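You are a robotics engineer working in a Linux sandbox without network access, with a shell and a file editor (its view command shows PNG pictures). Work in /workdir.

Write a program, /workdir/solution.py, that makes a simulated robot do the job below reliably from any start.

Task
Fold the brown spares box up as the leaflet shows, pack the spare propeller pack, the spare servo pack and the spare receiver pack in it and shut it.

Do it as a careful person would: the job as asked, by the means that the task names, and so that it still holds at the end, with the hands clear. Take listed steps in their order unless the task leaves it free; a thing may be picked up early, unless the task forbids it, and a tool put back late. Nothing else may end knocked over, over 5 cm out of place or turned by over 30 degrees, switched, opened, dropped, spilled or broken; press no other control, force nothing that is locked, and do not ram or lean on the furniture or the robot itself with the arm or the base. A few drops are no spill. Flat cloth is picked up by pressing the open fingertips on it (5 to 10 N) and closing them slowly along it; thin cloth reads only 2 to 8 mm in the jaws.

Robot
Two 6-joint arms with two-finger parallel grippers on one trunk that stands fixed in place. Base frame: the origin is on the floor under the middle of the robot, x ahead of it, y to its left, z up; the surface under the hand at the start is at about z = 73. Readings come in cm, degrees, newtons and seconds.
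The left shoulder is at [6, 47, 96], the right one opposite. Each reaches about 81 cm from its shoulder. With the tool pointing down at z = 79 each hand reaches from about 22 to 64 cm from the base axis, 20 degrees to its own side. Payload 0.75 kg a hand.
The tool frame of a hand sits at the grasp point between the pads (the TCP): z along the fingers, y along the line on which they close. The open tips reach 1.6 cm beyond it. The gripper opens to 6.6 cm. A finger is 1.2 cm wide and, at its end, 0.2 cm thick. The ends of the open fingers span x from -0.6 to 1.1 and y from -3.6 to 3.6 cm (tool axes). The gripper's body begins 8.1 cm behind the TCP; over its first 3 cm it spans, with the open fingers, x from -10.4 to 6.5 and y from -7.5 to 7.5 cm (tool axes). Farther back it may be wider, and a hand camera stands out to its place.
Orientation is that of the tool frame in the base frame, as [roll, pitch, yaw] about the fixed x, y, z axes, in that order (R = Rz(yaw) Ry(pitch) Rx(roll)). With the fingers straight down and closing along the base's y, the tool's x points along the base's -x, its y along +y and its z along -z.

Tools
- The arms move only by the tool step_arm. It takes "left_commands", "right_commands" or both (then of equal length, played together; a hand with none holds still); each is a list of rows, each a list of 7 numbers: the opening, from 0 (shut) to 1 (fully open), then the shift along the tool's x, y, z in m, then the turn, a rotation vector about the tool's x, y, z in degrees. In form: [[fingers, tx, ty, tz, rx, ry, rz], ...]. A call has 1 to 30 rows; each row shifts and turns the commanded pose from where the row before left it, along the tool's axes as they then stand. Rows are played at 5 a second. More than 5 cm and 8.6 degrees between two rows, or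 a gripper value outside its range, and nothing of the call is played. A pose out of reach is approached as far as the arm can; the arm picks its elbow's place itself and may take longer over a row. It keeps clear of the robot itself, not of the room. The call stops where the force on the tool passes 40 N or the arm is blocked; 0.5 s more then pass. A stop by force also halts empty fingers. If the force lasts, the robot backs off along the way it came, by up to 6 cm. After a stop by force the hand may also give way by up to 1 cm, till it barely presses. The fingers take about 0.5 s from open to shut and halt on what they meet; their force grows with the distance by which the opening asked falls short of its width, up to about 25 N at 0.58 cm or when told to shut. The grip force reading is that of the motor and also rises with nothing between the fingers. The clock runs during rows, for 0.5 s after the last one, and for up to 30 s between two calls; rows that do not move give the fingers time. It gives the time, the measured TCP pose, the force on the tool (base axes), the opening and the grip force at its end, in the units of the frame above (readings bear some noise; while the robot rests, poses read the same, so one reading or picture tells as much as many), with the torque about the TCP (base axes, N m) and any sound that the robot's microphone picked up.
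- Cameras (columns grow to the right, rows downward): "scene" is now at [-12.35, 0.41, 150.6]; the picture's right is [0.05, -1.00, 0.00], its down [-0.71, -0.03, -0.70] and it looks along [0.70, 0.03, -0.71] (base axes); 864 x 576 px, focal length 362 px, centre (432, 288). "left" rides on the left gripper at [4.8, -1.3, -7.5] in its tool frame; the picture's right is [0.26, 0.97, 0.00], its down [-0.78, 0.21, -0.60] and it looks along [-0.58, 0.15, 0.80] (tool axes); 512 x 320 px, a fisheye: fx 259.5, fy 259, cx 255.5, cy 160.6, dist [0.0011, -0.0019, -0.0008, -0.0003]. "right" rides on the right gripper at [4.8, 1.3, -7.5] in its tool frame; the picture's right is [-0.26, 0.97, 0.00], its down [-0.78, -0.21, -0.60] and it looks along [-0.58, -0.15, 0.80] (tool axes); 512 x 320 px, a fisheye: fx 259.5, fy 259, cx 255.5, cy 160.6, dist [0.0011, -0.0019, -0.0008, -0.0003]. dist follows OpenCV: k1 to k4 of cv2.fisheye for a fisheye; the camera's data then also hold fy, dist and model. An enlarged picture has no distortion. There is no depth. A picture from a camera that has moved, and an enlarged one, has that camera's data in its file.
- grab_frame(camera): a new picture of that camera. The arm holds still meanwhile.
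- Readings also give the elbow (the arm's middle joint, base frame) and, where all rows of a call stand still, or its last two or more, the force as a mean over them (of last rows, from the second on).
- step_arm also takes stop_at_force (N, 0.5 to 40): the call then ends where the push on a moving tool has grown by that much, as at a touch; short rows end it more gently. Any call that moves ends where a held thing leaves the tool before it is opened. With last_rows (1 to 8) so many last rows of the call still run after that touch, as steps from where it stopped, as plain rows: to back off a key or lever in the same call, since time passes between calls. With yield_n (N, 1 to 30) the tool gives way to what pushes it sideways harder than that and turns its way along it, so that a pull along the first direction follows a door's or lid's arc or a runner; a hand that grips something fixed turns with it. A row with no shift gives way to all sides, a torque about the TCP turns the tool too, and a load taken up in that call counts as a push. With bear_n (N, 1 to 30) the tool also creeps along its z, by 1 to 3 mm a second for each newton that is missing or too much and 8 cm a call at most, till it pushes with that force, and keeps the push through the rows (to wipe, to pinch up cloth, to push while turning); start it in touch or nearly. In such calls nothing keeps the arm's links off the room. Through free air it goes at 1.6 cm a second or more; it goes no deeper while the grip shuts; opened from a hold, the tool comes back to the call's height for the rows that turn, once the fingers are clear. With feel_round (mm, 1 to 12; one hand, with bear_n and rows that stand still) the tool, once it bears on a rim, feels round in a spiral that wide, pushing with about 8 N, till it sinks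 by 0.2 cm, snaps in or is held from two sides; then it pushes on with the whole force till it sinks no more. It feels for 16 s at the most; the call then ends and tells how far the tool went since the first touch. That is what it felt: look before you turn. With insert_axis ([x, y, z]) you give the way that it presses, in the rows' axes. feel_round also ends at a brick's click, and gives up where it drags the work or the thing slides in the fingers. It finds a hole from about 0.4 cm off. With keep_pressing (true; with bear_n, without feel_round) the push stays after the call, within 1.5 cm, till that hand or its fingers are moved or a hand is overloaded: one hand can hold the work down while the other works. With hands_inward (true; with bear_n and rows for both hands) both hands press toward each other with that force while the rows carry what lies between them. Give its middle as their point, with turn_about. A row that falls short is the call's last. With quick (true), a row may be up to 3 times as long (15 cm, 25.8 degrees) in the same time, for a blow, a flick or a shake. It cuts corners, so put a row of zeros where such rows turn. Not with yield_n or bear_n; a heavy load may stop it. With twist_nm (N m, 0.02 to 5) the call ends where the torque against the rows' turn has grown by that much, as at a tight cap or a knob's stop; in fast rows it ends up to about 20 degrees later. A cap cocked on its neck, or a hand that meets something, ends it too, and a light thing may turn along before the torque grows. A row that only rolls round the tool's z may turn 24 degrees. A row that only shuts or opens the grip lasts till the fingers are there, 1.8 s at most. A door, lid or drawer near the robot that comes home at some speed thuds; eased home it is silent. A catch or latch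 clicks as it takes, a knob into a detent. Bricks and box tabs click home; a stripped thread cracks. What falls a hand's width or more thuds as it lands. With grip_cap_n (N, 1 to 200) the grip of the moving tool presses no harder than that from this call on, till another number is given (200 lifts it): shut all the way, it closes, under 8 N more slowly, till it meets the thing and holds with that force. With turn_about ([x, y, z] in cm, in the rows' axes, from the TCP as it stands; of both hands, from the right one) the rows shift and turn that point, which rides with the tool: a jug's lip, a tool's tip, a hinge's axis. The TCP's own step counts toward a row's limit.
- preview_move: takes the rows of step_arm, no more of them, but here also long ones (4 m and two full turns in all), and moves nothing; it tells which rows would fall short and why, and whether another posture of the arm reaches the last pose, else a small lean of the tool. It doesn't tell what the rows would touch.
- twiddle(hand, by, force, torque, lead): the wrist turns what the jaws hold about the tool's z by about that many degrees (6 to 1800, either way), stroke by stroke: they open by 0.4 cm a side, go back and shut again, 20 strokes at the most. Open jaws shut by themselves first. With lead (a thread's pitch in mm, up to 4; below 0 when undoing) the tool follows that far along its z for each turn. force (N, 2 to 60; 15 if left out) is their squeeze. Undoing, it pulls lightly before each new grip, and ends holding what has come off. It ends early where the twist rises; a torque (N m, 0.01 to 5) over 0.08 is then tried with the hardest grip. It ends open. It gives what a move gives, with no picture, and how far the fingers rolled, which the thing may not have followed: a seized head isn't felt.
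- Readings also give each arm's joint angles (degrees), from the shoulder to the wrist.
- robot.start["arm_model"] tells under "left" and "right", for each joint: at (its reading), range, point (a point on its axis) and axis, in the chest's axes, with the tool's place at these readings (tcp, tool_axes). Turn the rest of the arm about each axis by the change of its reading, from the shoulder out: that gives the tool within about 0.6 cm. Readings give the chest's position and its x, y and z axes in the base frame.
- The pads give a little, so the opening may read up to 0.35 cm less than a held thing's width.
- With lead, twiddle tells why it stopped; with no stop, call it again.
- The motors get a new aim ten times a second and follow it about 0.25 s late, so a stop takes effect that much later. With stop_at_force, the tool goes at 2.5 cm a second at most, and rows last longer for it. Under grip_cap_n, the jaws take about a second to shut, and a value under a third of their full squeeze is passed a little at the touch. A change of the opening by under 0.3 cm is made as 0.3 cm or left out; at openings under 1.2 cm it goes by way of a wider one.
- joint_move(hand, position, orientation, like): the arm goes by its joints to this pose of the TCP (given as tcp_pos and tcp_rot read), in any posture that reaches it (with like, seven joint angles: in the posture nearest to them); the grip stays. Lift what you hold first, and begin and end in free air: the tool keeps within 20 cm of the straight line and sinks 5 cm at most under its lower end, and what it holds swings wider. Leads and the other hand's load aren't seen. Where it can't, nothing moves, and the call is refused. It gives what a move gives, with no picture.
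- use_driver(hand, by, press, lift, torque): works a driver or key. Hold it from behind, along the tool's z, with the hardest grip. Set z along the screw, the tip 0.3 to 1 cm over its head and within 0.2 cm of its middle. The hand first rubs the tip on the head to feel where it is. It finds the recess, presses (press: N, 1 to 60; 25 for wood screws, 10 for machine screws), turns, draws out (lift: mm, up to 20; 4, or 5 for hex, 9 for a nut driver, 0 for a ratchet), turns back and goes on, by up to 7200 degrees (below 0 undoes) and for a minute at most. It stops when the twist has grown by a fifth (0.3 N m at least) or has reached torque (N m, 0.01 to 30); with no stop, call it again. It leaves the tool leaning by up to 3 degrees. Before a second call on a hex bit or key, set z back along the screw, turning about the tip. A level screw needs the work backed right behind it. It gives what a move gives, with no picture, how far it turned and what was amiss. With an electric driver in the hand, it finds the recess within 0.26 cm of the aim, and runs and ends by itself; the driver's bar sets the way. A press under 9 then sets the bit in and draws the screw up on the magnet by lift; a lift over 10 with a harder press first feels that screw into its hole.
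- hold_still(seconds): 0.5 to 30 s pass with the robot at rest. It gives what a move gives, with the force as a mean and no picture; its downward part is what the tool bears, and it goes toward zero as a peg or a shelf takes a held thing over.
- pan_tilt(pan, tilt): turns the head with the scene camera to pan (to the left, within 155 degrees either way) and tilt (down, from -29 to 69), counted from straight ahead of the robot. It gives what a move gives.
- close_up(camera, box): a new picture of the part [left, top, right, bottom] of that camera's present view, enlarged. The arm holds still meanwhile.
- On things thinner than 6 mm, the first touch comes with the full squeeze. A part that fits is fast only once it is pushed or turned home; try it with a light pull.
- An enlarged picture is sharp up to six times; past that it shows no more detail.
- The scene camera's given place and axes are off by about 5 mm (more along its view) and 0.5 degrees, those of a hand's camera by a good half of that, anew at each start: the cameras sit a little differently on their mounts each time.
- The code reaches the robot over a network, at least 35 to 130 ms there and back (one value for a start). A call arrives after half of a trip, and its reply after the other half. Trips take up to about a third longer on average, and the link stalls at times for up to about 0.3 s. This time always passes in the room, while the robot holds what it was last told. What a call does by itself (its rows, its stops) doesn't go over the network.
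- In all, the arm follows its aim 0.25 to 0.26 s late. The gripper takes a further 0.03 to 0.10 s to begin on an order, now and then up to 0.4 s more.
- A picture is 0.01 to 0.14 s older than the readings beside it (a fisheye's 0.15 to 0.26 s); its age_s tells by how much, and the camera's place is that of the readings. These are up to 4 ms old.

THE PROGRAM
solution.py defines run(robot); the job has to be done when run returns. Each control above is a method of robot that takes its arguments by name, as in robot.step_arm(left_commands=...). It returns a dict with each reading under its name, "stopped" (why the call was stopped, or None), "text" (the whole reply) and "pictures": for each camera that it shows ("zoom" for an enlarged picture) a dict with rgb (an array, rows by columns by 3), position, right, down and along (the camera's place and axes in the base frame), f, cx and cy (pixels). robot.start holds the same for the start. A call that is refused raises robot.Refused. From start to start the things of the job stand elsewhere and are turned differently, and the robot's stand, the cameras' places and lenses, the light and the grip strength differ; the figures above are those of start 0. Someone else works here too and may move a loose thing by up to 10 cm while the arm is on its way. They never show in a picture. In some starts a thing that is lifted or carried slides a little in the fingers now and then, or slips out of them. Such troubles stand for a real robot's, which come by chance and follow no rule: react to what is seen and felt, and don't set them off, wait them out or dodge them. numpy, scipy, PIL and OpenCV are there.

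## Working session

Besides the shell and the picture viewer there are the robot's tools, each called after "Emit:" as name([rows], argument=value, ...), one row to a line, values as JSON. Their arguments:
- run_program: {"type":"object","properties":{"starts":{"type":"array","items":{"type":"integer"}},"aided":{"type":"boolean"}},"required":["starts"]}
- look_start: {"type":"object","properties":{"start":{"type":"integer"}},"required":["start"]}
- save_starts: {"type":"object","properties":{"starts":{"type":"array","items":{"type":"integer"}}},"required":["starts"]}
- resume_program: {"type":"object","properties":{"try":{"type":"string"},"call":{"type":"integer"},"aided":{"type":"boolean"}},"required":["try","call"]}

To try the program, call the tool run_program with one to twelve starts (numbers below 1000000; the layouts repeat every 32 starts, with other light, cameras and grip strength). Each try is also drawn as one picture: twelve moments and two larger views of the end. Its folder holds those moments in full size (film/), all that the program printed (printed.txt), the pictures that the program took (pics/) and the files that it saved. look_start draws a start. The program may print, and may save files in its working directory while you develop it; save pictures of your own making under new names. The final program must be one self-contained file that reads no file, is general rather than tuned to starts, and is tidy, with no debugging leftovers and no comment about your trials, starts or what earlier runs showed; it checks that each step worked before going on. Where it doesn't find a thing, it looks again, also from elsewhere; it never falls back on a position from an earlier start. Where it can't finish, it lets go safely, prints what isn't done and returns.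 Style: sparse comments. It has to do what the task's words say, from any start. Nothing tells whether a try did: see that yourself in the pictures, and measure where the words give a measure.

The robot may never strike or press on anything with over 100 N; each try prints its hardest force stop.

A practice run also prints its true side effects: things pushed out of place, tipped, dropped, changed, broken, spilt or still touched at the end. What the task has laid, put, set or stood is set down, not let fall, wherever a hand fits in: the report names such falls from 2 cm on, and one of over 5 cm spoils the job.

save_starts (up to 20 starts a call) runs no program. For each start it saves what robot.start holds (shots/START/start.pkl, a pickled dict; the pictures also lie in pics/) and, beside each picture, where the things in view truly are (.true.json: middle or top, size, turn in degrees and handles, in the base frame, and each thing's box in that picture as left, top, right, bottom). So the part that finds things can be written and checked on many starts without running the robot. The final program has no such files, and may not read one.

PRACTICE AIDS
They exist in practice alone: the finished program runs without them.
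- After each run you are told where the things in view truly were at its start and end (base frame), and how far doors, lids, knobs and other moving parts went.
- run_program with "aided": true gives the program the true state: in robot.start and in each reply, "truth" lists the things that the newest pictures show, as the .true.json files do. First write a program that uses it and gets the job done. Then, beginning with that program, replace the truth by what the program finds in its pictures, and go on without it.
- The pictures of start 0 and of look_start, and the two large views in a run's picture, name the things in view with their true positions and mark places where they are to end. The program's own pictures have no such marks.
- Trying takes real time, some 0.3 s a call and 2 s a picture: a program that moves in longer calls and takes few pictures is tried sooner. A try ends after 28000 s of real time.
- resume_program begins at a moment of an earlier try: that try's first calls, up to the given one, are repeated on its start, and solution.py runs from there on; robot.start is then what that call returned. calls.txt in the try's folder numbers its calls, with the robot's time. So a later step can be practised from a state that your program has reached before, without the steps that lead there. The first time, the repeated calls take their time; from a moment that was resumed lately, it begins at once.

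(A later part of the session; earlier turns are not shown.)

```bash
cd /workdir && cat src/f_fold.py
```

```text
PIN = 21
ROLLED = [dict(front=48., top=angle, inner=angle + 3) for angle in np.arange(10., 70, 5)] + [dict(front=90., top=78., inner=101.)]
FAR_SIDE, BACK_PLACE, WING_PLACE, LID_PLACE = np.array([(37, 2.5, 180), (36.5, 2, 180), (38, 3, 180), (37, 3.5, 172)])


def side_place(job, s):
    table = job.table
    return np.array([max(43.5, table.near + 15.4), np.clip((table.left + table.right) / 2 + 9, 3, 6), 180]) if s > 0 else FAR_SIDE


def drag(job, goal, slack=1.5):
    """Slides the blank under two fingertips."""
    rig, box = job.rig, job.box
    A, B = rig.hands
    spots = {A: (0, -4), B: (0, 20)}

    def spot(h, pose):
        return np.array([*pose[:2], TABLE]) + rz(np.radians(pose[2])) @ [*spots[h], 0]

    def stance(h, pose, z):
        """A finger that pushes away from its shoulder trails, or it would jam."""
        G, outward = rz(np.radians(pose[2])), unit((spot(h, box.pose) - h.chain.s) * [1, 1, 0])
        trail = outward * np.clip((spot(h, goal) - spot(h, box.pose)) @ outward / 8, 0, .25)
        return within_reach(h, spot(h, pose) + z * UP, tool(G[:, 1] * h.side * tan(20) - trail - UP, -h.side * G[:, 0]))
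    for more in (0, 0, .7, 1.5):
        if apart(box.pose, goal) < slack + more:
            return
        job.approach(*((h, stance(h, box.pose, 11)) for h in (B, A)))
        ways = {h: spot(h, goal) - spot(h, box.pose) for h in (A, B)}
        rig.move(*[[dict(stance(h, box.pose, 1.5), grip=0), dict(stance(h, box.pose, .3), speed=3), dict(force=-4 * UP, rows=3), dict(rows=1)] for h in (A, B)])
        longest, paths = max(map(np.linalg.norm, ways.values())), []
        for h, way in ways.items():
            down, z = 5 + 6 * (np.linalg.norm(way) / longest) ** 2, h.at[2] - TABLE
            paths.append([dict(stance(h, box.pose, z), force=-down * UP, rows=3)] +
                         [dict(stance(h, box.pose + (goal - box.pose) * share, z), force=down * (min(.55, .2 * k + .2) * way / max(1, np.linalg.norm(way)) - UP))
                          for k, share in enumerate(np.linspace(0, 1, int(longest) + 4)[1:])] + [dict(rows=2)])
        rig.move(*paths)
        note(job, 'drag', (A.at - A.tip) * 10, A.felt, (B.at - B.tip) * 10, B.felt)
        rig.move(*[[dict(force=NONE), within_reach(h, h.tip + 4 * UP, h.R), dict(within_reach(h, h.tip + 11 * UP, h.R), grip=1)] for h in (A, B)])
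        box.pose = goal
        job.look()
    if apart(box.pose, goal) > slack + 2:
        raise Stuck('the blank does not slide')


def pin_station(box, y, x=0):
    P, ex, ey = box.frame()
    return dict(tip=P(x, y, 10), R=tool(-ey * .9 - UP, ex))


def pin(job, y, force, x=0):
    """Hand B holds the blank down with its fingertips."""
    P, B = job.box.frame()[0], job.rig.B
    job.rig.go(B, [dict(tip=P(x, y, 1.7), grip=1), dict(tip=P(x, y, .4), speed=3), dict(force=-5 * UP), dict(rows=1)])
    job.rig.go(B, [dict(tip=B.at, force=-force * UP)])


def unpin(job):
    return [dict(force=NONE), dict(tip=job.rig.B.tip + 7 * UP + 2 * job.box.frame()[2]), dict(tip=job.rig.B.tip + 11 * UP + 5 * job.box.frame()[2], grip=1)]


class Side:
    """The outer finger of hand A at one of the two sides; x counts outward."""
    WIDTH, PUSH = 4.75, 16

    def __init__(self, job, s):
        self.job, self.rig, self.s, self.edge, self.floor = job, job.rig, s, 13.2, 0

    def at(self, x, z, y=-4.5, **more):
        (P, ex, ey), s = self.job.box.frame(), self.s
        R = tool(-s * ex * tan(12) + ey * tan(12 if s > 0 else 20) - UP, ex - s * ey * tan(15))
        return dict(tip=P(s * x, y, z), R=R, finger=s, **more)

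    def push(self, inward, up):
        return -inward * self.s * self.job.box.frame()[1] + up * UP

    def where(self):
        P, ex, _ = self.job.box.frame()
        p = self.rig.A.finger(self.s) - P(0, 0)
        return self.s * p @ ex, p[2]

    def bear(self):
        """Keeps up the pin's push, which changes as its arm is drawn aside."""
        B = self.rig.B
        return [dict(force=B.force - np.clip(.7 * (25 - B.felt[2]), -3, 3) * UP)]

    def lift(self):
        """Breaks the crease: pushed square against the cut edge, the pad lifts it by friction. Tells how far it rose."""
        rig, at, push, A = self.rig, functools.partial(self.at, y=-3.7), self.push, self.rig.A
        ey = self.job.box.frame()[2]
        level = wanted = push(self.PUSH, 0) + 1.5 * ey
        rig.move([dict(grip=1), at(14.4, 1.5), at(14.4, .1, speed=3), dict(force=-6 * UP), dict(rows=2)])
        self.floor = self.where()[1]
        rig.move([at(13.2, self.floor, force=push(3, -6), speed=3), dict(force=level - 6 * UP, rows=4), dict(rows=1)],
                 [dict(rows=3), dict(force=push(-.65 * self.PUSH, -PIN - 3 + 3 * self.s), rows=4)])
        rig.move([dict(tip=A.at, force=level - 2 * UP, rows=3), dict(rows=1)], self.bear())
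        edge, start, angle, extra = self.where()[0], A.at, 0, 2 + self.s
        note(self.job, 'edge', self.floor, self.where(), A.pressure(self.s), rig.B.felt)
        log = []
        for _ in range(12):
            aim = angle + 4
            sn, cs = sincos(aim)
            up = (min(7, aim / 2) - self.PUSH * sn) / cs + extra
            rig.move([dict(tip=start + push(self.WIDTH * (1 - cs), self.WIDTH * sn), force=level + up * UP, rows=3), dict(rows=1)], self.bear())
            x, z = self.where()
            risen = np.degrees(np.arcsin(np.clip((z - self.floor) / self.WIDTH, 0, 1)))
            log.append(f'{risen:.0f}:' + fmt([A.pressure(self.s) @ push(1, 0), A.pressure(self.s) @ ey, A.pressure(self.s)[2], rig.B.pressure()[2]]).replace(' ', ','))
            if edge - x > self.WIDTH * (1 - sincos(risen)[1]) + 1.8:
                break
            angle = risen
            if angle > 18:
                break
            level = level + .6 * (wanted - A.pressure(self.s)) * [1, 1, 0]
            extra += np.clip(.25 * (aim - angle), -1, .8)
        note(self.job, 'lift', *log, edge - x, extra, (rig.B.at - rig.B.tip) * 10, peek=A)
        rig.move([dict(force=NONE), at(14.4, 2.6, speed=5), at(14.4, 10)], [dict(force=-PIN * UP, rows=2)])
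        return angle

    def swept(self, a):
        sn, cs = sincos(a)
        z = np.interp(a, [15, 45, 75], [0, 2, 3.2]) if a < 78 else 3.3 * sn
        x = self.WIDTH * cs - (self.WIDTH * sn - z) * tan(12) if a < 78 else 3.3 * cs
        force = self.push(np.interp(a, [15, 45, 75, 135], [13, 10, 8, 7]), np.interp(a, [15, 25, 45, 75, 135], [0, 6, 2, -1, -9]))
        return self.at(8.9 + x, self.floor + z, grip=np.interp(a, [60, 90], [1, .6]), force=force + (1 + self.s) * self.job.box.frame()[2], speed=3)

    def sweep(self, start, depth):
        """Turns the side far over, as it springs back, and presses it that much deeper than it first goes."""
        rig, at, A = self.rig, self.at, self.rig.A
        ey = self.job.box.frame()[2]
        if start < 45:
            rig.move([at(14.3, 1.5, grip=1), at(14.3, .1, speed=3), dict(force=-5 * UP), dict(rows=1)])
            self.floor = self.where()[1]
            rig.move([at(13, self.floor, speed=3), dict(force=self.push(12, -4))], [dict(rows=2), dict(force=self.push(-10, -PIN) - (1 + self.s) * ey)])
        else:
            rig.move([at(12, 10, grip=1), at(12, 3, speed=6)])
        for angles in ((15, 22, 30), (45, 60), (75, 90, 105), (120, 133))[2 * (start >= 45):]:
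            rig.move([self.swept(a) for a in angles] + [dict(rows=1)], [dict(force=self.push(-5, -15))] if angles[0] > 60 else [])
            note(self.job, ' ', angles[-1], self.where(), A.pressure(self.s), rig.B.pressure(), rig.B.felt)
        rig.move([dict(rows=4)])
        x, z = self.where()
        log = []
        for _ in range(15 if z > 1.5 else 0):
            rig.move([dict(force=A.force - 1.3 * UP, tip=A.tip + self.push(.04, -.05)), dict(rows=1)])
            log.append(z - self.where()[1])
            if z - self.where()[1] > depth or A.felt[2] > 28:
                break
        note(self.job, 'pressed', x, z, self.where(), len(log), log[-3:], A.felt, peek=A)
        rig.move([dict(self.swept(120), force=self.push(3, 0)), dict(self.swept(100), force=NONE), at(10.5, 4, speed=4, grip=.8), at(11, 12, grip=1)],
                 [dict(force=-15 * UP)])


def fold_side(job, s):
    rig, box, side = job.rig, job.box, Side(job, s)
    name, ears = ('side', s), [('front ear', s), ('back ear', s)]
    if box.angles[name] > 84:
        return
    drag(job, side_place(job, s))
    job.approach((rig.A, side.at(14.4, 10)), (rig.B, pin_station(box, -.7, s)))
    if box.angles[name] < 12:
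        pin(job, -.7, PIN, s)
        risen = side.lift()
        rig.move([], unpin(job))
        job.look(rig.A, scans=[span(name, 0, 24)])
        if risen < 16.5 and box.angles[name] < 5:
            raise Stuck('the side stays flat')
    depth = .5 + .05 * s
    for _ in range(3):
        pin(job, 1.5, PIN, -s)
        side.sweep(box.angles[name], depth)
        rig.move([], unpin(job))
        box.angles.update(dict.fromkeys(ears, -25))
        job.look(rig.A, scans=[span(name, 0, 108)] + [span(ear, -45, 15) for ear in ears])
        if not 20 < box.angles[name] < 84:
            break
        depth += .03 * (87 - box.angles[name]) * (box.angles[name] > 70)
    if box.angles[name] < 84:
        raise Stuck('the side does not stand')


def twist_ear(job, h, name, s):
    """Grips an ear from above, turns it right back onto its side, and lets it spring out to square."""
    rig, box, ear = job.rig, job.box, (name, s)
    P, ex, ey = box.frame()
    end, reach = (-1, 4.5) if name == 'front ear' else (1, 4.2)

    def pose(a, back=0, **more):
        up = spin(-s * ey, 91) @ ex * s
        flap = spin(end * s * up, a) @ ey * end
        return dict(tip=P(8.65 * s, 8.82 * end, .15) + up * (2.7 + back) + flap * reach, R=tool(-up, np.cross(up, flap) * flip), **more)

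    def stroke():
        """The angles that the wrist's roll allows, from near the ear's own on."""
        angles = np.linspace(box.angles[ear], 160, 21)
        free = np.array([abs(h.joints(w['tip'], w['R'])[5]) < 2.95 for w in map(pose, angles)])
        first = free.argmax()
        return angles[first:][np.minimum.accumulate(free[first:])] if free.any() and angles[first] < angles[0] + 20 else angles[:1]
    strokes = {}
    for flip in (1, -1):
        strokes[flip] = stroke()
    flip = max(strokes, key=lambda flip: 2 * strokes[flip][-1] - strokes[flip][0])
    P, ex, ey = job.approach((h, pose(strokes[flip][0], 8)), scans=[span(ear, -45, 120)])
    angles = stroke()
    if len(angles) < 6:
        raise Stuck(f'the wrist cannot turn the {name}')
    rig.go(h, [pose(angles[0], 4, grip=.7), pose(angles[0], speed=6), dict(grip=0, rows=3), dict(rows=2)])
    if h.gap < .08:
        raise Stuck(f'the {name} is not in the jaws')
    rig.go(h, [pose(a) for a in angles[1:]] + [dict(rows=1)])
    note(job, 'ear', h.gap, h.felt, angles[[0, -1]], peek=h)
    rig.call('hold_still', seconds=3)
    rest = box.angles[ear] = angles[0] + (angles[-1] - angles[0]) / 2 if angles[-1] < 120 else angles[-1] - 70
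    rig.go(h, [pose(a) for a in np.linspace(angles[-1], rest, 6)[1:]] + [dict(grip=.3), dict(rows=2), pose(rest, 4), pose(rest, 8, grip=1)])
    job.look(h, scans=[span(ear, -20, 130)])


def fold_ear(job, h, name, s):
    for _ in range(3):
        if job.box.angles[name, s] > 83:
            return
        twist_ear(job, h, name, s)
    if job.box.angles[name, s] < 80:
        raise Stuck(f'the {name} springs back')


def fold_front_ear(job, s):
    drag(job, FAR_SIDE)
    job.approach((job.rig.B, pin_station(job.box, 11.5)))
    pin(job, 11.5, 15)
    fold_ear(job, job.rig.A, 'front ear', s)
    job.rig.move([], unpin(job))


def lift_front(job):
    """Bends the inner wall's end off the table, so that a finger can get under it."""
    rig, box = job.rig, job.box
    A, B = rig.hands
    P, ex, ey = box.frame()
    length, push = 9.5, 13

    def at(y, z, **more):
        return dict(tip=P(0, y, z), R=tool(ey * tan(11) - UP, -ey), finger=1, **more)
    P, ex, ey = job.approach((A, at(-20.2, 11)), (B, pin_station(box, 3)))
    pin(job, 3, PIN)
    rig.move([dict(grip=1), at(-20.2, 1.5), at(-20.2, .1, speed=3), dict(force=-6 * UP), dict(rows=2)])
    floor = A.finger(1)[2] - TABLE
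    rig.move([at(-18.7, floor, force=4 * ey - 5 * UP, speed=3), dict(force=push * ey - 5 * UP, rows=4), dict(rows=2)],
             [dict(rows=3), dict(force=-PIN * UP - .3 * push * ey, rows=4)])
    edge = (A.finger(1) - P(0, 0)) @ ey

    def lift(a):
        sn, cs = sincos(a)
        return at(edge + length * (1 - cs), floor + length * sn, force=push * (ey * cs - UP * sn) + min(a / 15, 1) * 5.5 * (UP * cs + ey * sn), speed=4)
    rig.move([lift(a) for a in (0, 5, 10, 15, 20)] + [dict(rows=1)])
    note(job, 'front lift', floor, edge, A.finger(1)[2] - TABLE, A.felt, peek=A)
    rig.move([dict(force=NONE), at(-20.5, 5.5), at(-20.5, 11)], [dict(force=-PIN * UP)])
    rig.move([], unpin(job))
    box.angles.update(top=10, inner=2)
    job.look(A, scans=[span('top', 0, 30)])


def raise_front(job):
    rig, box = job.rig, job.box
    A, B = rig.hands
    P, ex, ey = box.frame()

    def at(y, z, lean, gap, fy=0, fz=0, speed=4):
        return dict(tip=P(0, y, z), R=tool(ey * tan(lean) - UP, -ey), finger=1, grip=gap / OPEN, force=fy * ey + fz * UP, speed=speed)

    def held(a, b, push):
        (sa, ca), (sb, cb) = sincos(a), sincos(b)
        return at(-9.15 - 4.7 * ca - 2.8 * cb + .3 * cb, 4.7 * sa + 2.8 * sb - .1, 89 - b, 0, push * sa, push * ca, 6)
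    P, ex, ey = job.approach((A, at(-20.3, 10, 34, OPEN)), (B, pin_station(box, 5)))
    pin(job, 5, 11)
    rig.move([dict(grip=1), at(-20.2, 1.3, 34, OPEN, speed=8), at(-20.2, 0, 34, OPEN, 0, -3, 3), dict(rows=1)])
    z = A.finger(1)[2] - TABLE + .15
    rig.move([at(y, z, 34, OPEN, speed=3) for y in (-20.2, -17.4)])
    rig.move([at(-16.8, .6, 34, 5, 4, 3), at(-16, 1.5, 34, 3.5, 4, 3), at(-15.5, 2, 34, 2, 4, 3), dict(rows=1), at(-15.5, 2.2, 34, 0, 3, 3), dict(rows=3)])
    note(job, 'scoop', z, A.gap, A.felt, peek=A)
    if not .08 < A.gap < 1.2:
        raise Stuck('the inner wall is not in the jaws')
    for rows in (((15, 55, 5), (30, 60, 6), (45, 70, 6)), ((60, 78, 6), (72, 88, 5), (82, 100, 4))):
        rig.move([held(*row) for row in rows] + [dict(rows=2)])
    note(job, 'raised', A.gap, A.felt, peek=A)
    rig.move([dict(rows=8), at(-10.5, 6.8, 4, 2, 2), at(-12.9, 6.2, 19, 4), at(-16.7, 5.6, 29, 6, speed=6), at(-20, 11, 35, 6, speed=10)])
    rig.move([], unpin(job))
    box.angles.update(front=45, top=15, inner=3)
    job.look(A, scans=[span('front', 0, 70)])


def fold_front_wall(job):
    if job.box.angles['front'] < 35:
        drag(job, FAR_SIDE, 3)
        lift_front(job)
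        raise_front(job)
    if job.box.angles['front'] < 35:
        raise Stuck('the front wall stays down')


def roll_front(job):
    """Rolls the inner wall over the ears, and pinches it home."""
    rig, box = job.rig, job.box
    A, B = rig.hands
    P, ex, ey = box.frame()

    def at(y, z, lean, gap, fy=0, fz=0, speed=4):
        return dict(tip=P(0, y, z), R=tool(ey * tan(lean) - UP, -ey), finger=-1, grip=gap / OPEN, force=fy * ey + fz * UP, speed=speed)
    P, ex, ey = job.approach((A, at(-19.2, 12.5, 40, 4)), (B, pin_station(box, 5)))
    pin(job, 5, 11)
    rig.clicks = 0
    rig.move([at(-19.2, 12.5, 40, 4), at(-19.2, 6, 41, 4, speed=10), at(-15.7, 5.8, 41, 4, speed=8)])
    rig.move([at(*row) for row in ((-12.7, 7.05, 41, 4, 3, 1), (-10.2, 7.55, 41, 4, 3, 0), (-8.5, 7.05, 37, 4.2, 3, -2))])
    rig.move([at(*row) for row in ((-7.5, 6, 26, 4.2, 3, -4), (-6.9, 4.7, 15, 4.3, 2, -6), (-6.35, 3.35, 4, 4.1, 2, -7), (-6, 2.2, -1, 3.7, 0, -6),
                                   (-6.2, 1.3, -1, 3.3, 0, -5), (-6.8, 1.1, -1, 2.6, 0, -3), (-7.5, 1.2, -1, 1.9), (-8.2, 1.4, -1, 1.2, 0, 1),
                                   (-8.5, 1.5, -1, 0, 0, 1))] + [dict(rows=2)])
    log = []
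    for _ in range(5):
        rig.move([dict(force=NONE), dict(rows=7)])
        doubled = .6 < A.gap < 1.1
        log.append(A.gap)
        rig.move([dict(force=-28 * UP), dict(rows=4)])
        log.append(A.gap)
        if doubled:
            break
    note(job, 'pinched', log, A.felt, A.at[2] - TABLE, rig.last[A.name + '_gripper_force'], peek=A)
    rig.move([dict(force=-15 * UP), dict(grip=.2, rows=4), dict(force=NONE, grip=.4), dict(rows=3), dict(tip=A.tip + 10 * UP)], [dict(rows=20)] + unpin(job))
    job.look(A, scans=[ROLLED])
    if box.angles['front'] < 80:
        raise Stuck('the inner wall springs out')
```

```bash
cd /workdir && cat src/g_back.py
```

```text
def hold_tray(job, x=0):
    """Takes the doubled front wall in hand A, at x along it."""
    rig, A = job.rig, job.rig.A
    if job.holding == x and .6 < A.gap < 1.3:
        return
    P, ex, ey = job.box.frame()

    def at(z, **more):
        return dict(tip=P(x, -8.8, z), R=tool(-UP - ex * x * .05, -ey), **more)
    release_tray(job)
    P, ex, ey = job.approach((A, at(11)))
    rig.move([dict(grip=.5), at(6), at(1.9, speed=6), dict(grip=0, rows=2), dict(force=-3 * UP, rows=3)])
    if not .6 < A.gap < 1.3:
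        raise Stuck('the front wall is not in the jaws')
    job.holding = x


def release_tray(job):
    A = job.rig.A
    if job.holding is not None:
        job.holding = None
        job.rig.move([dict(force=NONE), dict(grip=.4), dict(rows=4), dict(tip=A.tip + 9 * UP)])
        job.look()


def carry(job, goal, x=0):
    rig, box, A = job.rig, job.box, job.rig.A
    for _ in range(4):
        if apart(box.pose, goal) < 1.2:
            return hold_tray(job, x)
        hold_tray(job)
        G = rz(np.radians(goal[2] - box.pose[2]))
        tip = np.array([*goal[:2], TABLE]) + G @ (A.tip - box.frame()[0](0, 0))
        rig.move([dict(tip=A.tip + .7 * UP, force=NONE), dict(tip=tip + .7 * UP, R=G @ A.R, speed=5), dict(tip=tip), dict(force=-3 * UP), dict(rows=1)])
        box.pose = goal
        job.look()
    raise Stuck('the tray does not follow the hand')


def latch_front(job):
    """Presses the front wall's top square, and on till both tabs have clicked into their slots."""
    rig, A = job.rig, job.rig.A

    def at(x, z, **more):
        return dict(tip=P(x, -8.65, z), R=tool(-UP, ex), **more)
    for x in (0, 3, -3):
        P, ex, _ = job.box.frame()
        P, ex, _ = job.approach((A, at(x, 12)))
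        rig.move([at(x, 6.5, grip=0), at(x, 5.2, speed=3), dict(force=-5 * UP), dict(rows=1)])
        for force in (12, 21, 26):
            if (force < 25 or rig.clicks < 2) and A.at[2] > TABLE + 4.2:
                rig.move([dict(tip=A.at, force=-force * UP), dict(rows=3)])
        note(job, 'latch', A.pressure(), A.at - P(0, 0), peek=True)
        rig.move([dict(force=NONE), at(x, 11, grip=.5)])
        if rig.clicks >= 2:
            return
    raise Stuck('the tabs do not click')


def fold_inner_wall(job):
    box = job.box
    if box.angles['front'] < 80:
        drag(job, FAR_SIDE, 3)
        roll_front(job)
    latch_front(job)
    held = {'front': 90, 'top': 88, 'inner': 91, **{(name, s): 90 for name in ('side', 'front ear') for s in (1, -1)}}
    box.angles.update(held)
    box.locked = set(held)


def fold_back_ear(job, s):
    carry(job, BACK_PLACE, -5.5 if s > 0 else 3)
    fold_ear(job, job.rig.B, 'back ear', s)
    job.rest(job.rig.B)


def lid_axes(box, angle):
    S = spin(box.frame()[1], angle)
    return S @ box.frame()[2], S[:, 2]


def lid_slope(box):
    """The slope of the line from the back wall's foot to the end of the lid."""
    return box.angles['back'] + box.angles['lid'] * .79


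def fold_back_wall(job):
    """Tips the tray to get a finger under the lid's end, and swings the lid up under tension."""
    rig, box = job.rig, job.box
    A, B = rig.hands
    if box.angles['back'] > 25:
        return
    carry(job, LID_PLACE)
    P, ex, ey = box.frame()

    def under(y, z, gap=OPEN, **more):
        return dict(tip=P(0, y, z), R=tool(-ey * tan(35) - UP, -ey), finger=-1, grip=gap / OPEN, **more)

    def lifted(b, gap):
        sn, cs = sincos(b)
        return under(9.15 + 23.1 * cs, 23.1 * sn, gap, speed=8)

    def held(b, back=0, gap=0, **more):
        d, n = lid_axes(box, min(b, 55 + b / 3))
        return dict(tip=P(0, 9.15, .15) + lid_axes(box, b)[0] * (23.3 + back), R=tool(-d, n), grip=gap / OPEN, **more)
    P, ex, ey = job.approach((B, under(36.2, 9)))
    rig.move([], [under(36.2, 1, speed=6), dict(rows=1)])
    flat, S = dict(tip=A.tip, R=A.R), spin(ex, 16)
    rig.move([dict(force=NONE), dict(tip=P(0, -9.3) + S @ (A.tip - P(0, -9.3)), R=S @ A.R), dict(rows=1)])
    rig.move([], [under(32.4, 1, speed=5)])
    rig.move([dict(rows=2), dict(flat, rows=6), dict(force=-5 * UP)], [lifted(b, OPEN) for b in (10, 20)])
    rig.move([], [lifted(b, gap) for b, gap in ((30, 5), (40, 3), (50, 1.5))] + [held(55), dict(rows=3)])
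    note(job, 'lid', B.gap, B.felt, peek=B)
    if B.gap < .08:
        raise Stuck('the lid is not in the jaws')
    rig.move([], [held(b, force=2 * lid_axes(box, b)[0]) for b in (65, 75, 85, 93, 102)] + [dict(rows=1)])
    note(job, 'up', B.gap, B.felt, peek=B)
    rig.move([], [dict(rows=15)] + [held(b, force=NONE) for b in (90, 78, 65, 52, 44)] + [held(42, 0, 4), dict(rows=2), held(42, 7, 4)])
    box.angles.update(back=32, lid=2)
    job.look(scans=[span('back', 0, 60)])
    if box.angles['back'] < 25:
        raise Stuck('the back wall stays down')


def fold_wing(job, s, top=160):
    """Lifts the lid by the wing, and turns the wing back onto it."""
    rig, box, B = job.rig, job.box, job.rig.B
    if box.angles['wing', s] > 80:
        return
    start = box.angles['wing', s] * (box.angles['wing', s] > 35)
    carry(job, WING_PLACE if s > 0 else LID_PLACE + [0, 5 * (start > 0), 0])
    P, ex, ey = box.frame()
    rest = lid_slope(box)

    def pose(b, a, back=0, **more):
        d = lid_axes(box, b + (b - rest) / 4)[0]
        hinge = P(8.25 * s, 9.15, .15) + 4.7 * lid_axes(box, b)[0] + np.interp(b, [48, 63], [12, 13.8]) * d
        tilt = np.interp(a, [50, 155], [8, 45]) if b > 55 else -4
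        S, (d2, n2) = spin(-s * d, a), lid_axes(box, 70)
        if a and b < 55:
            hinge, tilt, (d2, n2) = hinge + 1.8 * d, 35, lid_axes(box, b)
        R = S @ tool(-d2 - s * ex * tan(tilt), -s * n2)
        return dict(tip=hinge + S @ (s * ex * 2.8) + back * (-R[:, 2] if a and b < 55 else d2), R=R, **more)
    P, ex, ey = job.approach((B, pose(rest, start, 10)))
    way = [pose(b, 0, speed=6) for b in (rest, 48, 56)] + [pose(63, 0, speed=6, grip=.4)] if start == 0 else [pose(rest, start, speed=6)]
    rig.move([dict(force=-7 * UP)], [dict(grip=1)] + way + [dict(grip=0, rows=2), dict(rows=2)])
    note(job, 'wing', B.gap, B.felt)
    if B.gap < .08:
        raise Stuck('the wing is not in the jaws')
    rig.move([], [pose(63, a) for a in np.linspace(start, top, 13)[1:]] + [dict(rows=1)])
    note(job, 'turned', B.gap, B.pressure(), peek=B)
    rig.call('hold_still', seconds=18)
    rig.move([], [pose(63, a) for a in np.linspace(top, 103, 5)[1:]] + [dict(grip=.4), dict(rows=2), pose(63, 103, 11)])
    job.rest(B)
    box.angles.update({('wing', s): 88, 'flap': -25})
    job.look(scans=[span('back', 20, 50), span('flap', -45, 9), span(('wing', s), 0, 120)])
    if box.angles['wing', s] < 80:
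        raise Stuck('the wing springs back')


def fold_flap(job, top=102):
    rig, box, B = job.rig, job.box, job.rig.B
    if box.angles['flap'] > 42:
        return
    carry(job, LID_PLACE)
    P, ex, ey = box.frame()
    slope, start = lid_slope(box), max(0, box.angles['flap'])

    def pose(a, back=0, gap=0, **more):
        d, n = lid_axes(box, slope + a)
        return dict(tip=P(0, 9.15, .15) + lid_axes(box, slope)[0] * 22 + d * (1.1 + back), R=tool(-d, n), grip=gap / OPEN, **more)
    P, ex, ey = job.approach((B, pose(start, 8)))
    rig.move([dict(force=-7 * UP)], [pose(start, 8, OPEN), pose(start, 0, OPEN, speed=6), pose(start, rows=4), dict(rows=2)])
    if B.gap < .08:
        raise Stuck('the flap is not in the jaws')
    rig.move([], [pose(a, force=2 * lid_axes(box, slope)[0]) for a in np.linspace(start, top, 8)[1:]] + [dict(rows=1)])
    note(job, 'flap', B.gap, B.felt, peek=B)
    rig.move([], [dict(rows=5)] + [pose(a, force=NONE) for a in (85, 70, 55)] + [pose(50, 0, 4), dict(rows=2), pose(50, 8, 4)])
    box.angles['flap'] = 52
    job.look(B, scans=[span('back', 20, 50), span('flap', -45, 90)])
    if box.angles['flap'] < 42:
        raise Stuck('the flap springs back')
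```

```bash
cd /workdir && cat src/b_motion.py && cat src/e_job.py
```

```text
TIP, JAW, OPEN = np.array([0.25, 0, 1.6]), 3.3, 6.6
STIFF = np.array([72, 225, 240, 58, 85, 20])
UP, NONE = np.array([0, 0, 1.]), np.zeros(3)


class Stuck(Exception):
    pass


def unit(v):
    return np.asarray(v, float) / np.linalg.norm(v)


def tan(degrees):
    return np.tan(np.radians(degrees))


def sincos(degrees):
    return np.sin(np.radians(degrees)), np.cos(np.radians(degrees))


def spin(axis, degrees):
    return Rot.from_rotvec(unit(axis) * np.radians(degrees)).as_matrix()


def tool(along, across):
    z = unit(along)
    y = unit(np.asarray(across, float) - z * (z @ across))
    return np.c_[np.cross(y, z), y, z]


def turn_between(A, B):
    return Rot.from_matrix(A.T @ B).as_rotvec()


class Hand:
    """Plans in true fingertip poses; commands allow for joint offsets, sag, friction and a wanted push."""

    def __init__(self, side, name):
        self.side, self.name = side, name
        self.chain = Chain([6, 47 * side, 96])
        self.signs = np.array([-side, 1, 1, -side, 1, -side])
        self.fix = np.zeros(15)  # shift and turn of the camera, joint offsets, shift of the shoulder
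        self.cmd = self.tip = self.R = self.q = None
        self.lead, self.force, self.grip = np.zeros(6), NONE, 1.0

    def corrected(self, q, p, R, fix):
        (p0, R0), (p1, R1) = self.chain.fk(q), self.chain.fk(q + np.radians(fix[6:12]))
        return p1 + fix[12:] + R1 @ R0.T @ (p - p0), R1 @ R0.T @ R

    def joints(self, tip, R, near=None):
        q = self.chain.ik(tip - R @ TIP - self.fix[12:], R, near)
        if q is None:
            raise Stuck(f'the {self.name} hand cannot reach {np.round(tip)}')
        return q - np.radians(self.fix[6:12])

    def finger(self, which):
        return self.at + self.facing[:, 1] * which * self.gap / 2

    def mechanics(self, q, finger=0):
        """Each joint's sag, the dead band of its friction, and its turn under a newton on the fingertip."""
        _, R, J = self.chain.fk(q, True)
        lever = J[2] + np.cross(J[3:].T, -12 * R[:, 2])[:, 2]
        give = (J[:3].T + np.cross(J[3:].T, R @ (TIP + [0, finger * self.gap / 2, 0]))) / 100 / STIFF[:, None]
        return np.radians(lever * [0, .025, .016, .1, .06, 0]), np.radians([.27, .014 * abs(lever[1]), .34, .12, .15, .12]), give

    def pressure(self, finger=0):
        """The fingertip's push, from the joints' lag; unlike the force reading, it trusts the joints with little friction."""
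        sag, band, give = self.mechanics(self.now, finger)
        lag = self.chain.ik(*self.cmd, self.now) - sag - self.lead - self.now
        return np.linalg.lstsq(give / (band[:, None] + .001), lag / (band + .001), rcond=None)[0]

    def command(self, q, force):
        sag, band, give = self.mechanics(q)
        self.lead = np.clip(self.lead + 4 * (q - self.q), -band, band)
        self.q = q
        aim = q + sag + self.lead + give @ force
        if (aim < LIMITS[:, 0]).any() or (aim > LIMITS[:, 1]).any():
            raise Stuck(f'the {self.name} arm is at the end of a joint')
        return self.chain.fk(aim)

    def restart(self, q, tip, R):
        self.q, self.tip, self.R, self.lead, self.force = q, tip, R, np.zeros(6), NONE
        self.cmd = self.command(q, NONE)

    def rows(self, path):
        out = []
        for w in path:
            R, force, grip = w.get('R', self.R), w.get('force', self.force), w.get('grip', self.grip)
            tip = w.get('tip', self.tip) - R[:, 1] * w.get('finger', 0) * JAW * grip
            t0, R0, f0, g0 = self.tip, self.R, self.force, self.grip
            turn = turn_between(R0, R)
            n = max(np.linalg.norm(tip - t0) * 5 / w.get('speed', 10), np.degrees(np.linalg.norm(turn)) / 6.5,
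                    np.linalg.norm(force - f0) / 3, w.get('rows', 1))
            for s in np.linspace(0, 1, int(np.ceil(n - 1e-6)) + 1)[1:]:
                q = self.joints(t0 + (tip - t0) * s, R0 @ Rot.from_rotvec(turn * s).as_matrix(), self.q)
                out.append((g0 + (grip - g0) * s, *self.command(q, f0 + (force - f0) * s)))
            self.tip, self.R, self.force, self.grip = tip, R, force, grip
        return out


def relative_rows(start, poses, flip):
    rows, (p0, R0) = [], start
    for grip, p, R in poses:
        step, turn = p - p0, turn_between(R0, R)
        m = int(np.ceil(max(np.linalg.norm(step) / 4.8, np.degrees(np.linalg.norm(turn)) / 8.4, 1e-6)))
        for _ in range(m):
            shift, roll = flip @ R0.T @ step / m / 100, flip[1, 1] * flip @ np.degrees(turn / m)
            rows.append([float(v) for v in (np.clip(grip, 0, 1), *shift, *roll)])
            R0 = R0 @ Rot.from_rotvec(turn / m).as_matrix()
        p0 = p
    return rows


class Rig:
    """Hand A works at the front of the box, B at the lid. With mirrored, left and right swap."""

    def __init__(self, robot, reply, mirrored=False):
        self.robot, self.clicks = robot, 0
        self.flip = np.diag([1., -1 if mirrored else 1, 1])
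        self.hands = self.A, self.B = [Hand(side, 'left' if side * self.flip[1, 1] > 0 else 'right') for side in (1, -1)]
        self.head, self.last = np.zeros(6), reply
        self.sync()

    def call(self, control, **arguments):
        try:
            reply = getattr(self.robot, control)(**arguments)
        except self.robot.Refused as refusal:
            raise Stuck(f'{control} was refused: {refusal}') from None
        self.clicks += reply['text'].count('click')
        if 'left_tcp_pos' in reply:
            self.read(reply)
        return reply

    def read(self, reply):
        self.last, M = reply, self.flip
        for h in self.hands:
            h.now = np.radians(np.delete(reply[h.name + '_joint angles'], 2)) * h.signs
            R = M @ Rot.from_euler('xyz', reply[h.name + '_tcp_rot'], degrees=True).as_matrix() @ M
            p, h.facing = h.corrected(h.now, M @ reply[h.name + '_tcp_pos'], R, h.fix)
            h.at, h.gap = p + h.facing @ TIP, reply[h.name + '_finger_gap']
            h.felt = M @ reply.get(h.name + '_mean force', reply[h.name + '_wrist_force'])

    def sync(self):
        self.read(self.last)
        for h in self.hands:
            h.restart(h.now, h.at, h.facing)

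    def jump(self, h, tip, R):
        h.restart(h.joints(tip, R), tip, R)
        (p, R), M = h.cmd, self.flip
        reply = self.call('joint_move', hand=h.name, position=(M @ p).tolist(), orientation=Rot.from_matrix(M @ R @ M).as_euler('xyz', degrees=True).tolist(),
                          like=np.insert(np.degrees(h.q) * h.signs, 2, 0).tolist())
        if reply['stopped']:
            raise Stuck(reply['stopped'])

    def move(self, a=(), b=(), **options):
        poses = {h: h.rows(path) for h, path in zip(self.hands, (a, b)) if len(path) or h.force.any()}
        n = max(map(len, poses.values()))
        for h, p in poses.items():
            p += [p[-1] if p else (h.grip, *h.cmd)] * (n - len(p))
        k = 0
        while k < n:
            for size in range(min(30, n - k), 0, -1):
                rows = {h: relative_rows(h.cmd, p[k:k + size], self.flip) for h, p in poses.items()}
                count = max(map(len, rows.values()))
                if count <= 30:
                    break
            reply = self.call('step_arm', **{h.name + '_commands': r + [[r[-1][0]] + [0] * 6] * (count - len(r)) for h, r in rows.items()}, **options)
            stopped = reply['stopped'] or next((line for line in reply['text'].splitlines() if 'out of reach' in line), '')
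            if 'left the tool' in stopped:
                for h in poses:
                    h.cmd = h.chain.fk(h.now + h.mechanics(h.now)[0])
                k += max(1, min(size, int(re.search(r'row (\d+)', stopped)[1])) - 1)
            elif stopped:
                raise Stuck(stopped)
            else:
                k += size
                for h, p in poses.items():
                    h.cmd = p[k - 1][1:]

    def go(self, h, path, **options):
        self.move(*((path, ()) if h is self.A else ((), path)), **options)


LOOKS = ((0, 90, -110), (28, 50, -55), (50, 95, 0), (22, 115, 55), (42, 90, 120), (5, 90, 10), (45, 78, 60), (35, 100, -70), (15, 10, 120))
REACH = 55.5
BODY = np.vstack([block(np.linspace(-4, 2, 3), np.linspace(-7.5, 7.5, 7), (-7.3, -11)), block(np.linspace(-11, 6.5, 8), (-2.5, 2.5), (-7, -14)),
                  block((-2, 2), (-5.5, 5.5), (-2, -5))]) - TIP


def within_reach(h, tip, R, reach=REACH):
    """The same fingertip place, with the tool leaning toward the shoulder as far as that takes."""
    axis = np.cross(tip - h.chain.s, UP)
    for lean in range(0, 60, 2):
        S = spin(axis, lean) @ R
        if np.linalg.norm(tip - S[:, 2] * (HAND + TIP[2]) - h.chain.s) < reach:
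            break
    return dict(tip=tip, R=S)


def apart(pose, other):
    return np.linalg.norm(pose[:2] - other[:2]) + 20 * abs(wrap(np.radians(pose[2] - other[2])))


class Job:
    def __init__(self, robot):
        self.rig, self.box, self.table = Rig(robot, robot.start), Box(), None
        self.packs = [Pack('servo', (6, 4.5, 2), 0), Pack('receiver', (7, 4.5, 2), 2), Pack('propeller', (13.5, 4, 1.8), 1)]
        self.scene = self.holding = self.laden = self.long_end = None

    def fly(self, h, tip, R, finger=0, **_):
        """Goes by the joints; a swing far out to the side is drawn in, clear of the furniture beside the table."""
        if h.tip[0] > 40 and max(h.tip[1] * h.side, tip[1] * h.side) > 27:
            self.rig.jump(h, **within_reach(h, np.array([33, h.tip[1], TABLE + 24]), h.R))
        self.rig.jump(h, tip - R[:, 1] * finger * JAW, R)

    def rest(self, *hands):
        for h in hands or self.rig.hands:
            tip = np.array([23, 40. * h.side, 102])
            if np.linalg.norm(h.tip - tip) > 1:
                self.fly(h, tip, tool(-UP, [0, 1, 0]))

    def inboard(self, tip, R):
        """The fingertip place, shifted till the hand is over the table: furniture stands close beside its far part."""
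        X, table = tip + BODY @ R.T, self.table
        y = X[X[:, 0] > table.near + 22.5, 1]
        return tip + [0, max(0, table.right + .5 - y.min(initial=0)) - max(0, y.max(initial=0) - table.left + .5), 0]

    def travel(self, h, tip, R):
        """Comes down to a hovering pose from above everything."""
        tip = self.inboard(tip, R)
        self.fly(h, **within_reach(h, np.array([min(tip[0], 32), tip[1], TABLE + 24]), R))
        self.rig.go(h, [dict(within_reach(h, place, R), speed=16) for place in (tip * [1, 1, 0] + (TABLE + 22) * UP, tip)])

    def nudge(self, h, way, **options):
        try:
            self.rig.go(h, [dict(within_reach(h, h.tip + way, h.R), speed=6)], **options)
        except Stuck:
            self.rig.sync()

    def withdraw(self):
        """Sets down what is carried, lets go, and backs both hands off."""
        rig = self.rig
        rig.sync()
        if self.laden:
            self.nudge(self.laden, (TABLE + .6 - self.laden.tip[2]) * UP, stop_at_force=8)
        self.holding = self.laden = None
        rig.move(*[[dict(grip=min(1, h.gap / OPEN + .3)), dict(rows=4)] for h in rig.hands])
        for h in rig.hands:
            for way in (-5 * h.R[:, 2], 7 * UP):
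                if h.tip[2] < TABLE + 24:
                    self.nudge(h, way)
        self.rest()

    def zoom(self, X):
        picture = self.scene
        v = (X @ self.rig.flip - picture['position']) @ np.c_[picture['right'], picture['down'], picture['along']]
        uv = v[:, :2] / v[:, 2:] * picture['f'] + [picture['cx'], picture['cy']]
        half = max(50, (np.ptp(uv, axis=0) / [3, 2]).max() + 8) * np.array([1.5, 1])
        middle = np.clip((uv.min(0) + uv.max(0)) / 2, half, picture['rgb'].shape[1::-1] - half)
        frame = np.clip(np.r_[middle - half, middle + half], 0, picture['rgb'].shape[1::-1] * 2).astype(int).tolist()
        return View(self.rig, self.rig.call('close_up', camera='scene', box=frame)['pictures']['zoom'])

    def overview(self):
        return self.zoom(block((22, 72), (-54, 54), [TABLE]))

    def view_from(self, h):
        return View(self.rig, self.rig.call('grab_frame', camera=h.name)['pictures'][h.name], h)

    def look(self, *hands, scans=()):
        """Updates the box's pose and creases; each scan lists the angles that some creases may have."""
        box = self.box
        pose, angles = box.pose, dict(box.angles)
        for attempt in range(3):
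            if attempt == 2:
                self.withdraw()
            if attempt:
                box.sweep(self.overview(), scans[0][::len(scans[0]) // 9 + 1] if scans else [{}], 42)
            X = np.vstack([X for option in [{}] + [scan[k] for scan in scans for k in (0, len(scan) // 2, -1)]
                           for X in corners(shape_of(box.pose, {**box.angles, **option}))])
            views = [self.zoom(X)] + [self.view_from(h) for h in hands if attempt < 2]
            box.fit(views, (2, 1, .5), False)
            for enough in (.68, .5):
                for scan in scans:
                    box.scan(views, scan)
                if box.fit(views) > enough:
                    if attempt == 2:
                        raise Stuck('the box was lost from sight')
                    return
            box.pose, box.angles = pose, dict(angles)
        raise Stuck('the box is not to be seen')

    def approach(self, *stations, scans=()):
        """Sends hands to their stations, and looks from there."""
        pose = self.box.pose
        for h, station in stations:
            self.fly(h, **station)
        self.look(*(h for h, _ in stations), scans=scans)
        if apart(pose, self.box.pose) > 2.5:
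            raise Stuck('the box has moved')
        return self.box.frame()

    def survey(self):
        """Finds the blank. One that lies the other way round is worked as in a mirror."""
        rig = self.rig = Rig(self.rig.robot, self.rig.last)
        box = self.box
        rig.call('pan_tilt', pan=0, tilt=55)
        self.rest()
        self.scene = rig.call('grab_frame', camera='scene')['pictures']['scene']
        box.sweep(self.overview())
        if np.cos(np.radians(box.pose[2])) > 0:
            self.rig = Rig(rig.robot, rig.last, mirrored=True)
            box.pose = box.pose * [1, -1, -1] + [0, 0, 180]
        box.pose[2] %= 360
        view = self.zoom(np.vstack(corners(box.shape())))
        for reach in (2, 1, .5):
            adjust(self.rig, box, [Edges(box.shape(), view, reach)])

    def map_table(self):
        self.table = Table(self.overview(), np.array([self.box.pose] + [pack.pose for pack in self.packs]))

    def calibrate(self):
        """Looks at the flat blank from many sides, to learn where the hands and the cameras truly are."""
        rig, box = self.rig, self.box
        self.look()
        found = list(box.found)
        for h in rig.hands:
            rig.go(h, [dict(grip=1)])
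            aim = box.frame()[0](0, 4 - 10 * h.side)
            aim[:2] = np.clip(aim[:2], (37, -14), (40, 14)) * [1, 0] + [0, h.side * np.clip(aim[1] * h.side, 5, 16)]
            for lean, heading, roll in LOOKS:
                R = tool(tan(lean) * rz(-np.radians(heading) * h.side)[:, 0] - UP, [0, 1, 0])
                R = R @ rz(np.radians(roll) * h.side - h.joints(aim - 16 * R[:, 2], R)[5])
                rig.jump(h, **within_reach(h, aim + R @ [3, 0, -16], R))
                rig.call('hold_still', seconds=.5)
                edges = register(box.shape(), self.view_from(h))
                if edges:
                    found.append(edges)
                    if sum(e.view.hand is h for e in found) in (1, 3):
                        adjust(rig, box, found)
            self.rest(h)
        error = adjust(rig, box, found)
        rig.sync()
        pose = box.pose
        self.look()
        if error > .06 or apart(pose, box.pose) > .4 or any(sum(e.view.hand is h for e in found) < 5 for h in rig.hands):
            raise Stuck('the pictures do not agree')
```

```bash
cd /workdir && ls runs/089_start54; cut -c1-260 runs/089_start54/log.txt | sed -n '/== fold the top/,$p' | head -70; grep -h "pinched\|heard" runs/08[4-9]_start*/log.txt | cut -c1-200 | head -80
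```

```text
calls.txt
film
film.png
log.txt
looks.pkl
pics
printed.txt
solution.py
state_143.pkl
state_194.pkl
state_220.pkl
state_237.pkl
state_270.pkl
state_66.pkl
state_92.pkl
 299 pinched [1.9 1.8 1.7 1.3 0.8 0.8] [0.3 1.9 26] 1.34 21.40 fw=90 top=77 iw=103
  >>307  heard: click, click
 282 pinched [0.8 0.8] [-0.2 3.3 28] 1.46 29.30 fw=90 top=71 iw=109
  >>290  heard: click, click
 292 pinched [1.9 1.8 0.8 0.8] [-1 4.2 27] 1.31 26.00 fw=90 top=71 iw=109
  >>300  heard: click, click
  >>324  heard: click, click
 327 pinched [1.9 0.8 0.8 0.8] [0.3 2.7 26] 0.98 31.40 fw=90 top=80 iw=101
 310 pinched [1.9 1.8 1.5 1.3 0.8 0.8] [1.2 1.9 17] 0.26 21.60 fw=90 top=79 iw=101
  >>318  heard: click, click
 275 pinched [1.6 1.4 0.8 0.8] [-0.3 4.5 30] 1.26 28.50 fw=90 top=72 iw=108
  >>284  heard: click, click
 294 pinched [0.8 0.8] [-2.6 5 30] 1.46 29.10 fw=90 top=71 iw=109
  >>303  heard: click, click
 285 pinched [0.8 0.8] [-1.3 5 29] 1.44 25.70 fw=90 top=79 iw=102
  >>286  heard: click, click
 284 pinched [0.8 0.8] [-3.3 5 29] 1.39 29.00 fw=90 top=74 iw=107
  >>293  heard: click, click
 288 pinched [1.8 0.8 0.8 0.8] [0.5 2.9 27] 1.29 27.70 fw=90 top=75 iw=105
  >>297  heard: click, click
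  >>284  heard: click, click
 285 pinched [0.8 0.8] [-2.2 4.7 25] 1.07 33.30 fw=90 top=80 iw=101
  >>285  heard: click, click
 286 pinched [1.9 1.8 0.9 0.8] [-3.8 7 29] 1.29 25.10 fw=90 top=79 iw=101
 325 pinched [0.8 0.8] [-1 4.2 27] 1.32 24.80 fw=90 top=77 iw=104
  >>333  heard: click, click
 305 pinched [1.7 0.8 0.8 0.8] [-3.3 6 30] 1.44 30.30 fw=90 top=75 iw=105
  >>313  heard: click, click
  >>296  heard: click, click
 299 pinched [1.7 0.9 0.9 0.9] [-2.8 4.9 27] 1.34 19.90 fw=90 top=80 iw=101
 311 pinched [1.9 1.9 1.2 0.8 0.8 0.8] [1.4 1.8 26] 1.31 25.90 fw=90 top=75 iw=105
  >>319  heard: click, click
  >>294  heard: click, click
 297 pinched [1.6 0.8 0.8 0.8] [0.6 2.5 28] 1.13 33.00 fw=90 top=80 iw=101
 291 pinched [2.1 2 1.9 1.9 1.8 1.8 1.8 1.7 1.4 0.8] [0.4 2.2 21] 0.71 22.70 fw=90 top=80 iw=101
  >>312  heard: click, click
 313 pinched [0.8 0.8] [-3.6 6 29] 1.35 20.60 fw=90 top=80 iw=101
 301 pinched [0.8 0.8] [-0.4 2 27] 1.37 27.90 fw=90 top=74 iw=106
  >>310  heard: click, click
  >>313  heard: click, click
 314 pinched [1.9 1.9 1.6 1.3 0.9 0.9] [-1.5 4.8 29] 1.28 20.20 fw=90 top=79 iw=101
 291 pinched [1.7 1.5 0.9 0.9] [2 1.2 21] 0.65 20.80 rs=89 fw=90 top=75 iw=106
  >>299  heard: click, click
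  >>351  heard: click, click
 352 pinched [2.1 2 1.7 1.6 0.9 0.9] [-0.7 3.4 25] 1.08 18.50 fw=90 top=80 iw=101
```

```bash
cd /workdir && cut -c1-230 runs/089_start54/log.txt | sed -n '/@270/,$p' | head -70; sed -n '283,312p' runs/089_start54/calls.txt | cut -c1-200
```

```text
== 6 fold up the front wall @270
 275 look 37.6,3.4,181 e[0.4 -0.1 -1.1] q0.74 top=13(+3)
 291 pinched [2.1 2 1.9 1.9 1.8 1.8 1.8 1.7 1.4 0.8] [0.4 2.2 21] 0.71 22.70 fw=90 top=80 iw=101
 295 look 37.9,3.3,181 e[0.5 -0.2 -0.1] q0.86 lfe=90(+3) fw=90 top=79(-6) iw=100
 303 latch [0.8 -1 -28] [-0.2 9 4.9] top=90 iw=89
 307 look 37.9,3.3,181 e[0.5 -0.2 -1.1] q0.88 top=90(-21) iw=89(+12)
 312 latch [-0.5 0.5 -25] [-3.2 9 4.9] 
 321 latch [-0.3 0.5 -25] [2.6 9 4.9] 
fold the top and the inner wall over, till the tabs click: the tabs do not click
 331 look 37.8,3.3,181 e[0.4 -0.2 -1] q0.87 fw=89 top=90(-15) iw=89(+12)
 334 look 37.9,3.3,181 e[0.5 -0.2 -1.1] q0.89 top=90(-19)
 339 latch [-0.7 1.3 -24] [-0.2 9 4.9] 
 348 latch [-0.8 1.2 -24] [-3.1 9 4.9] 
 352 look 37.9,3.3,181 e[0.5 -0.2 -1.1] q0.89 top=91(-23)
 357 latch [-0.9 1.2 -24] [2.7 9 4.8] 
fold the top and the inner wall over, till the tabs click: the tabs do not click
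 364 look 37.8,3.3,181 e[0.4 -0.2 -1.1] q0.86 fw=89 top=91(-16) iw=88(+12)
 367 look 37.9,3.3,181 e[0.5 -0.2 -1.1] q0.90 top=91(-20)
 372 latch [-1.3 1.6 -23] [-0.2 9 4.9] 
 381 latch [0.1 -1 -28] [-3.2 9 4.9] 
 385 look 37.8,3.4,181 e[0.4 -0.1 -1.1] q0.90 top=91(-24)
 390 latch [-1 0.7 -24] [2.6 9 4.9] 
fold the top and the inner wall over, till the tabs click: the tabs do not click
GAVE UP fold the top and the inner wall over, till the tabs click
283 472.9 s step_arm
284 476.4 s step_arm
285 480.4 s step_arm
286 483.8 s step_arm
287 487.9 s step_arm
288 491.3 s step_arm
289 495.8 s step_arm
290 499.3 s step_arm
291 499.4 s grab_frame
292 506.6 s step_arm
293 507.4 s step_arm
294 507.6 s close_up
295 507.8 s grab_frame
296 510.4 s joint_move
297 510.5 s close_up
298 510.6 s grab_frame
299 513.6 s step_arm
300 515.4 s step_arm
301 517.2 s step_arm
302 518.9 s step_arm
303 519.0 s close_up
304 522.3 s step_arm
305 523.2 s joint_move
306 523.3 s close_up
307 523.5 s grab_frame
308 526.4 s step_arm
309 528.3 s step_arm
310 530.1 s step_arm
311 531.7 s step_arm
312 531.8 s close_up
```

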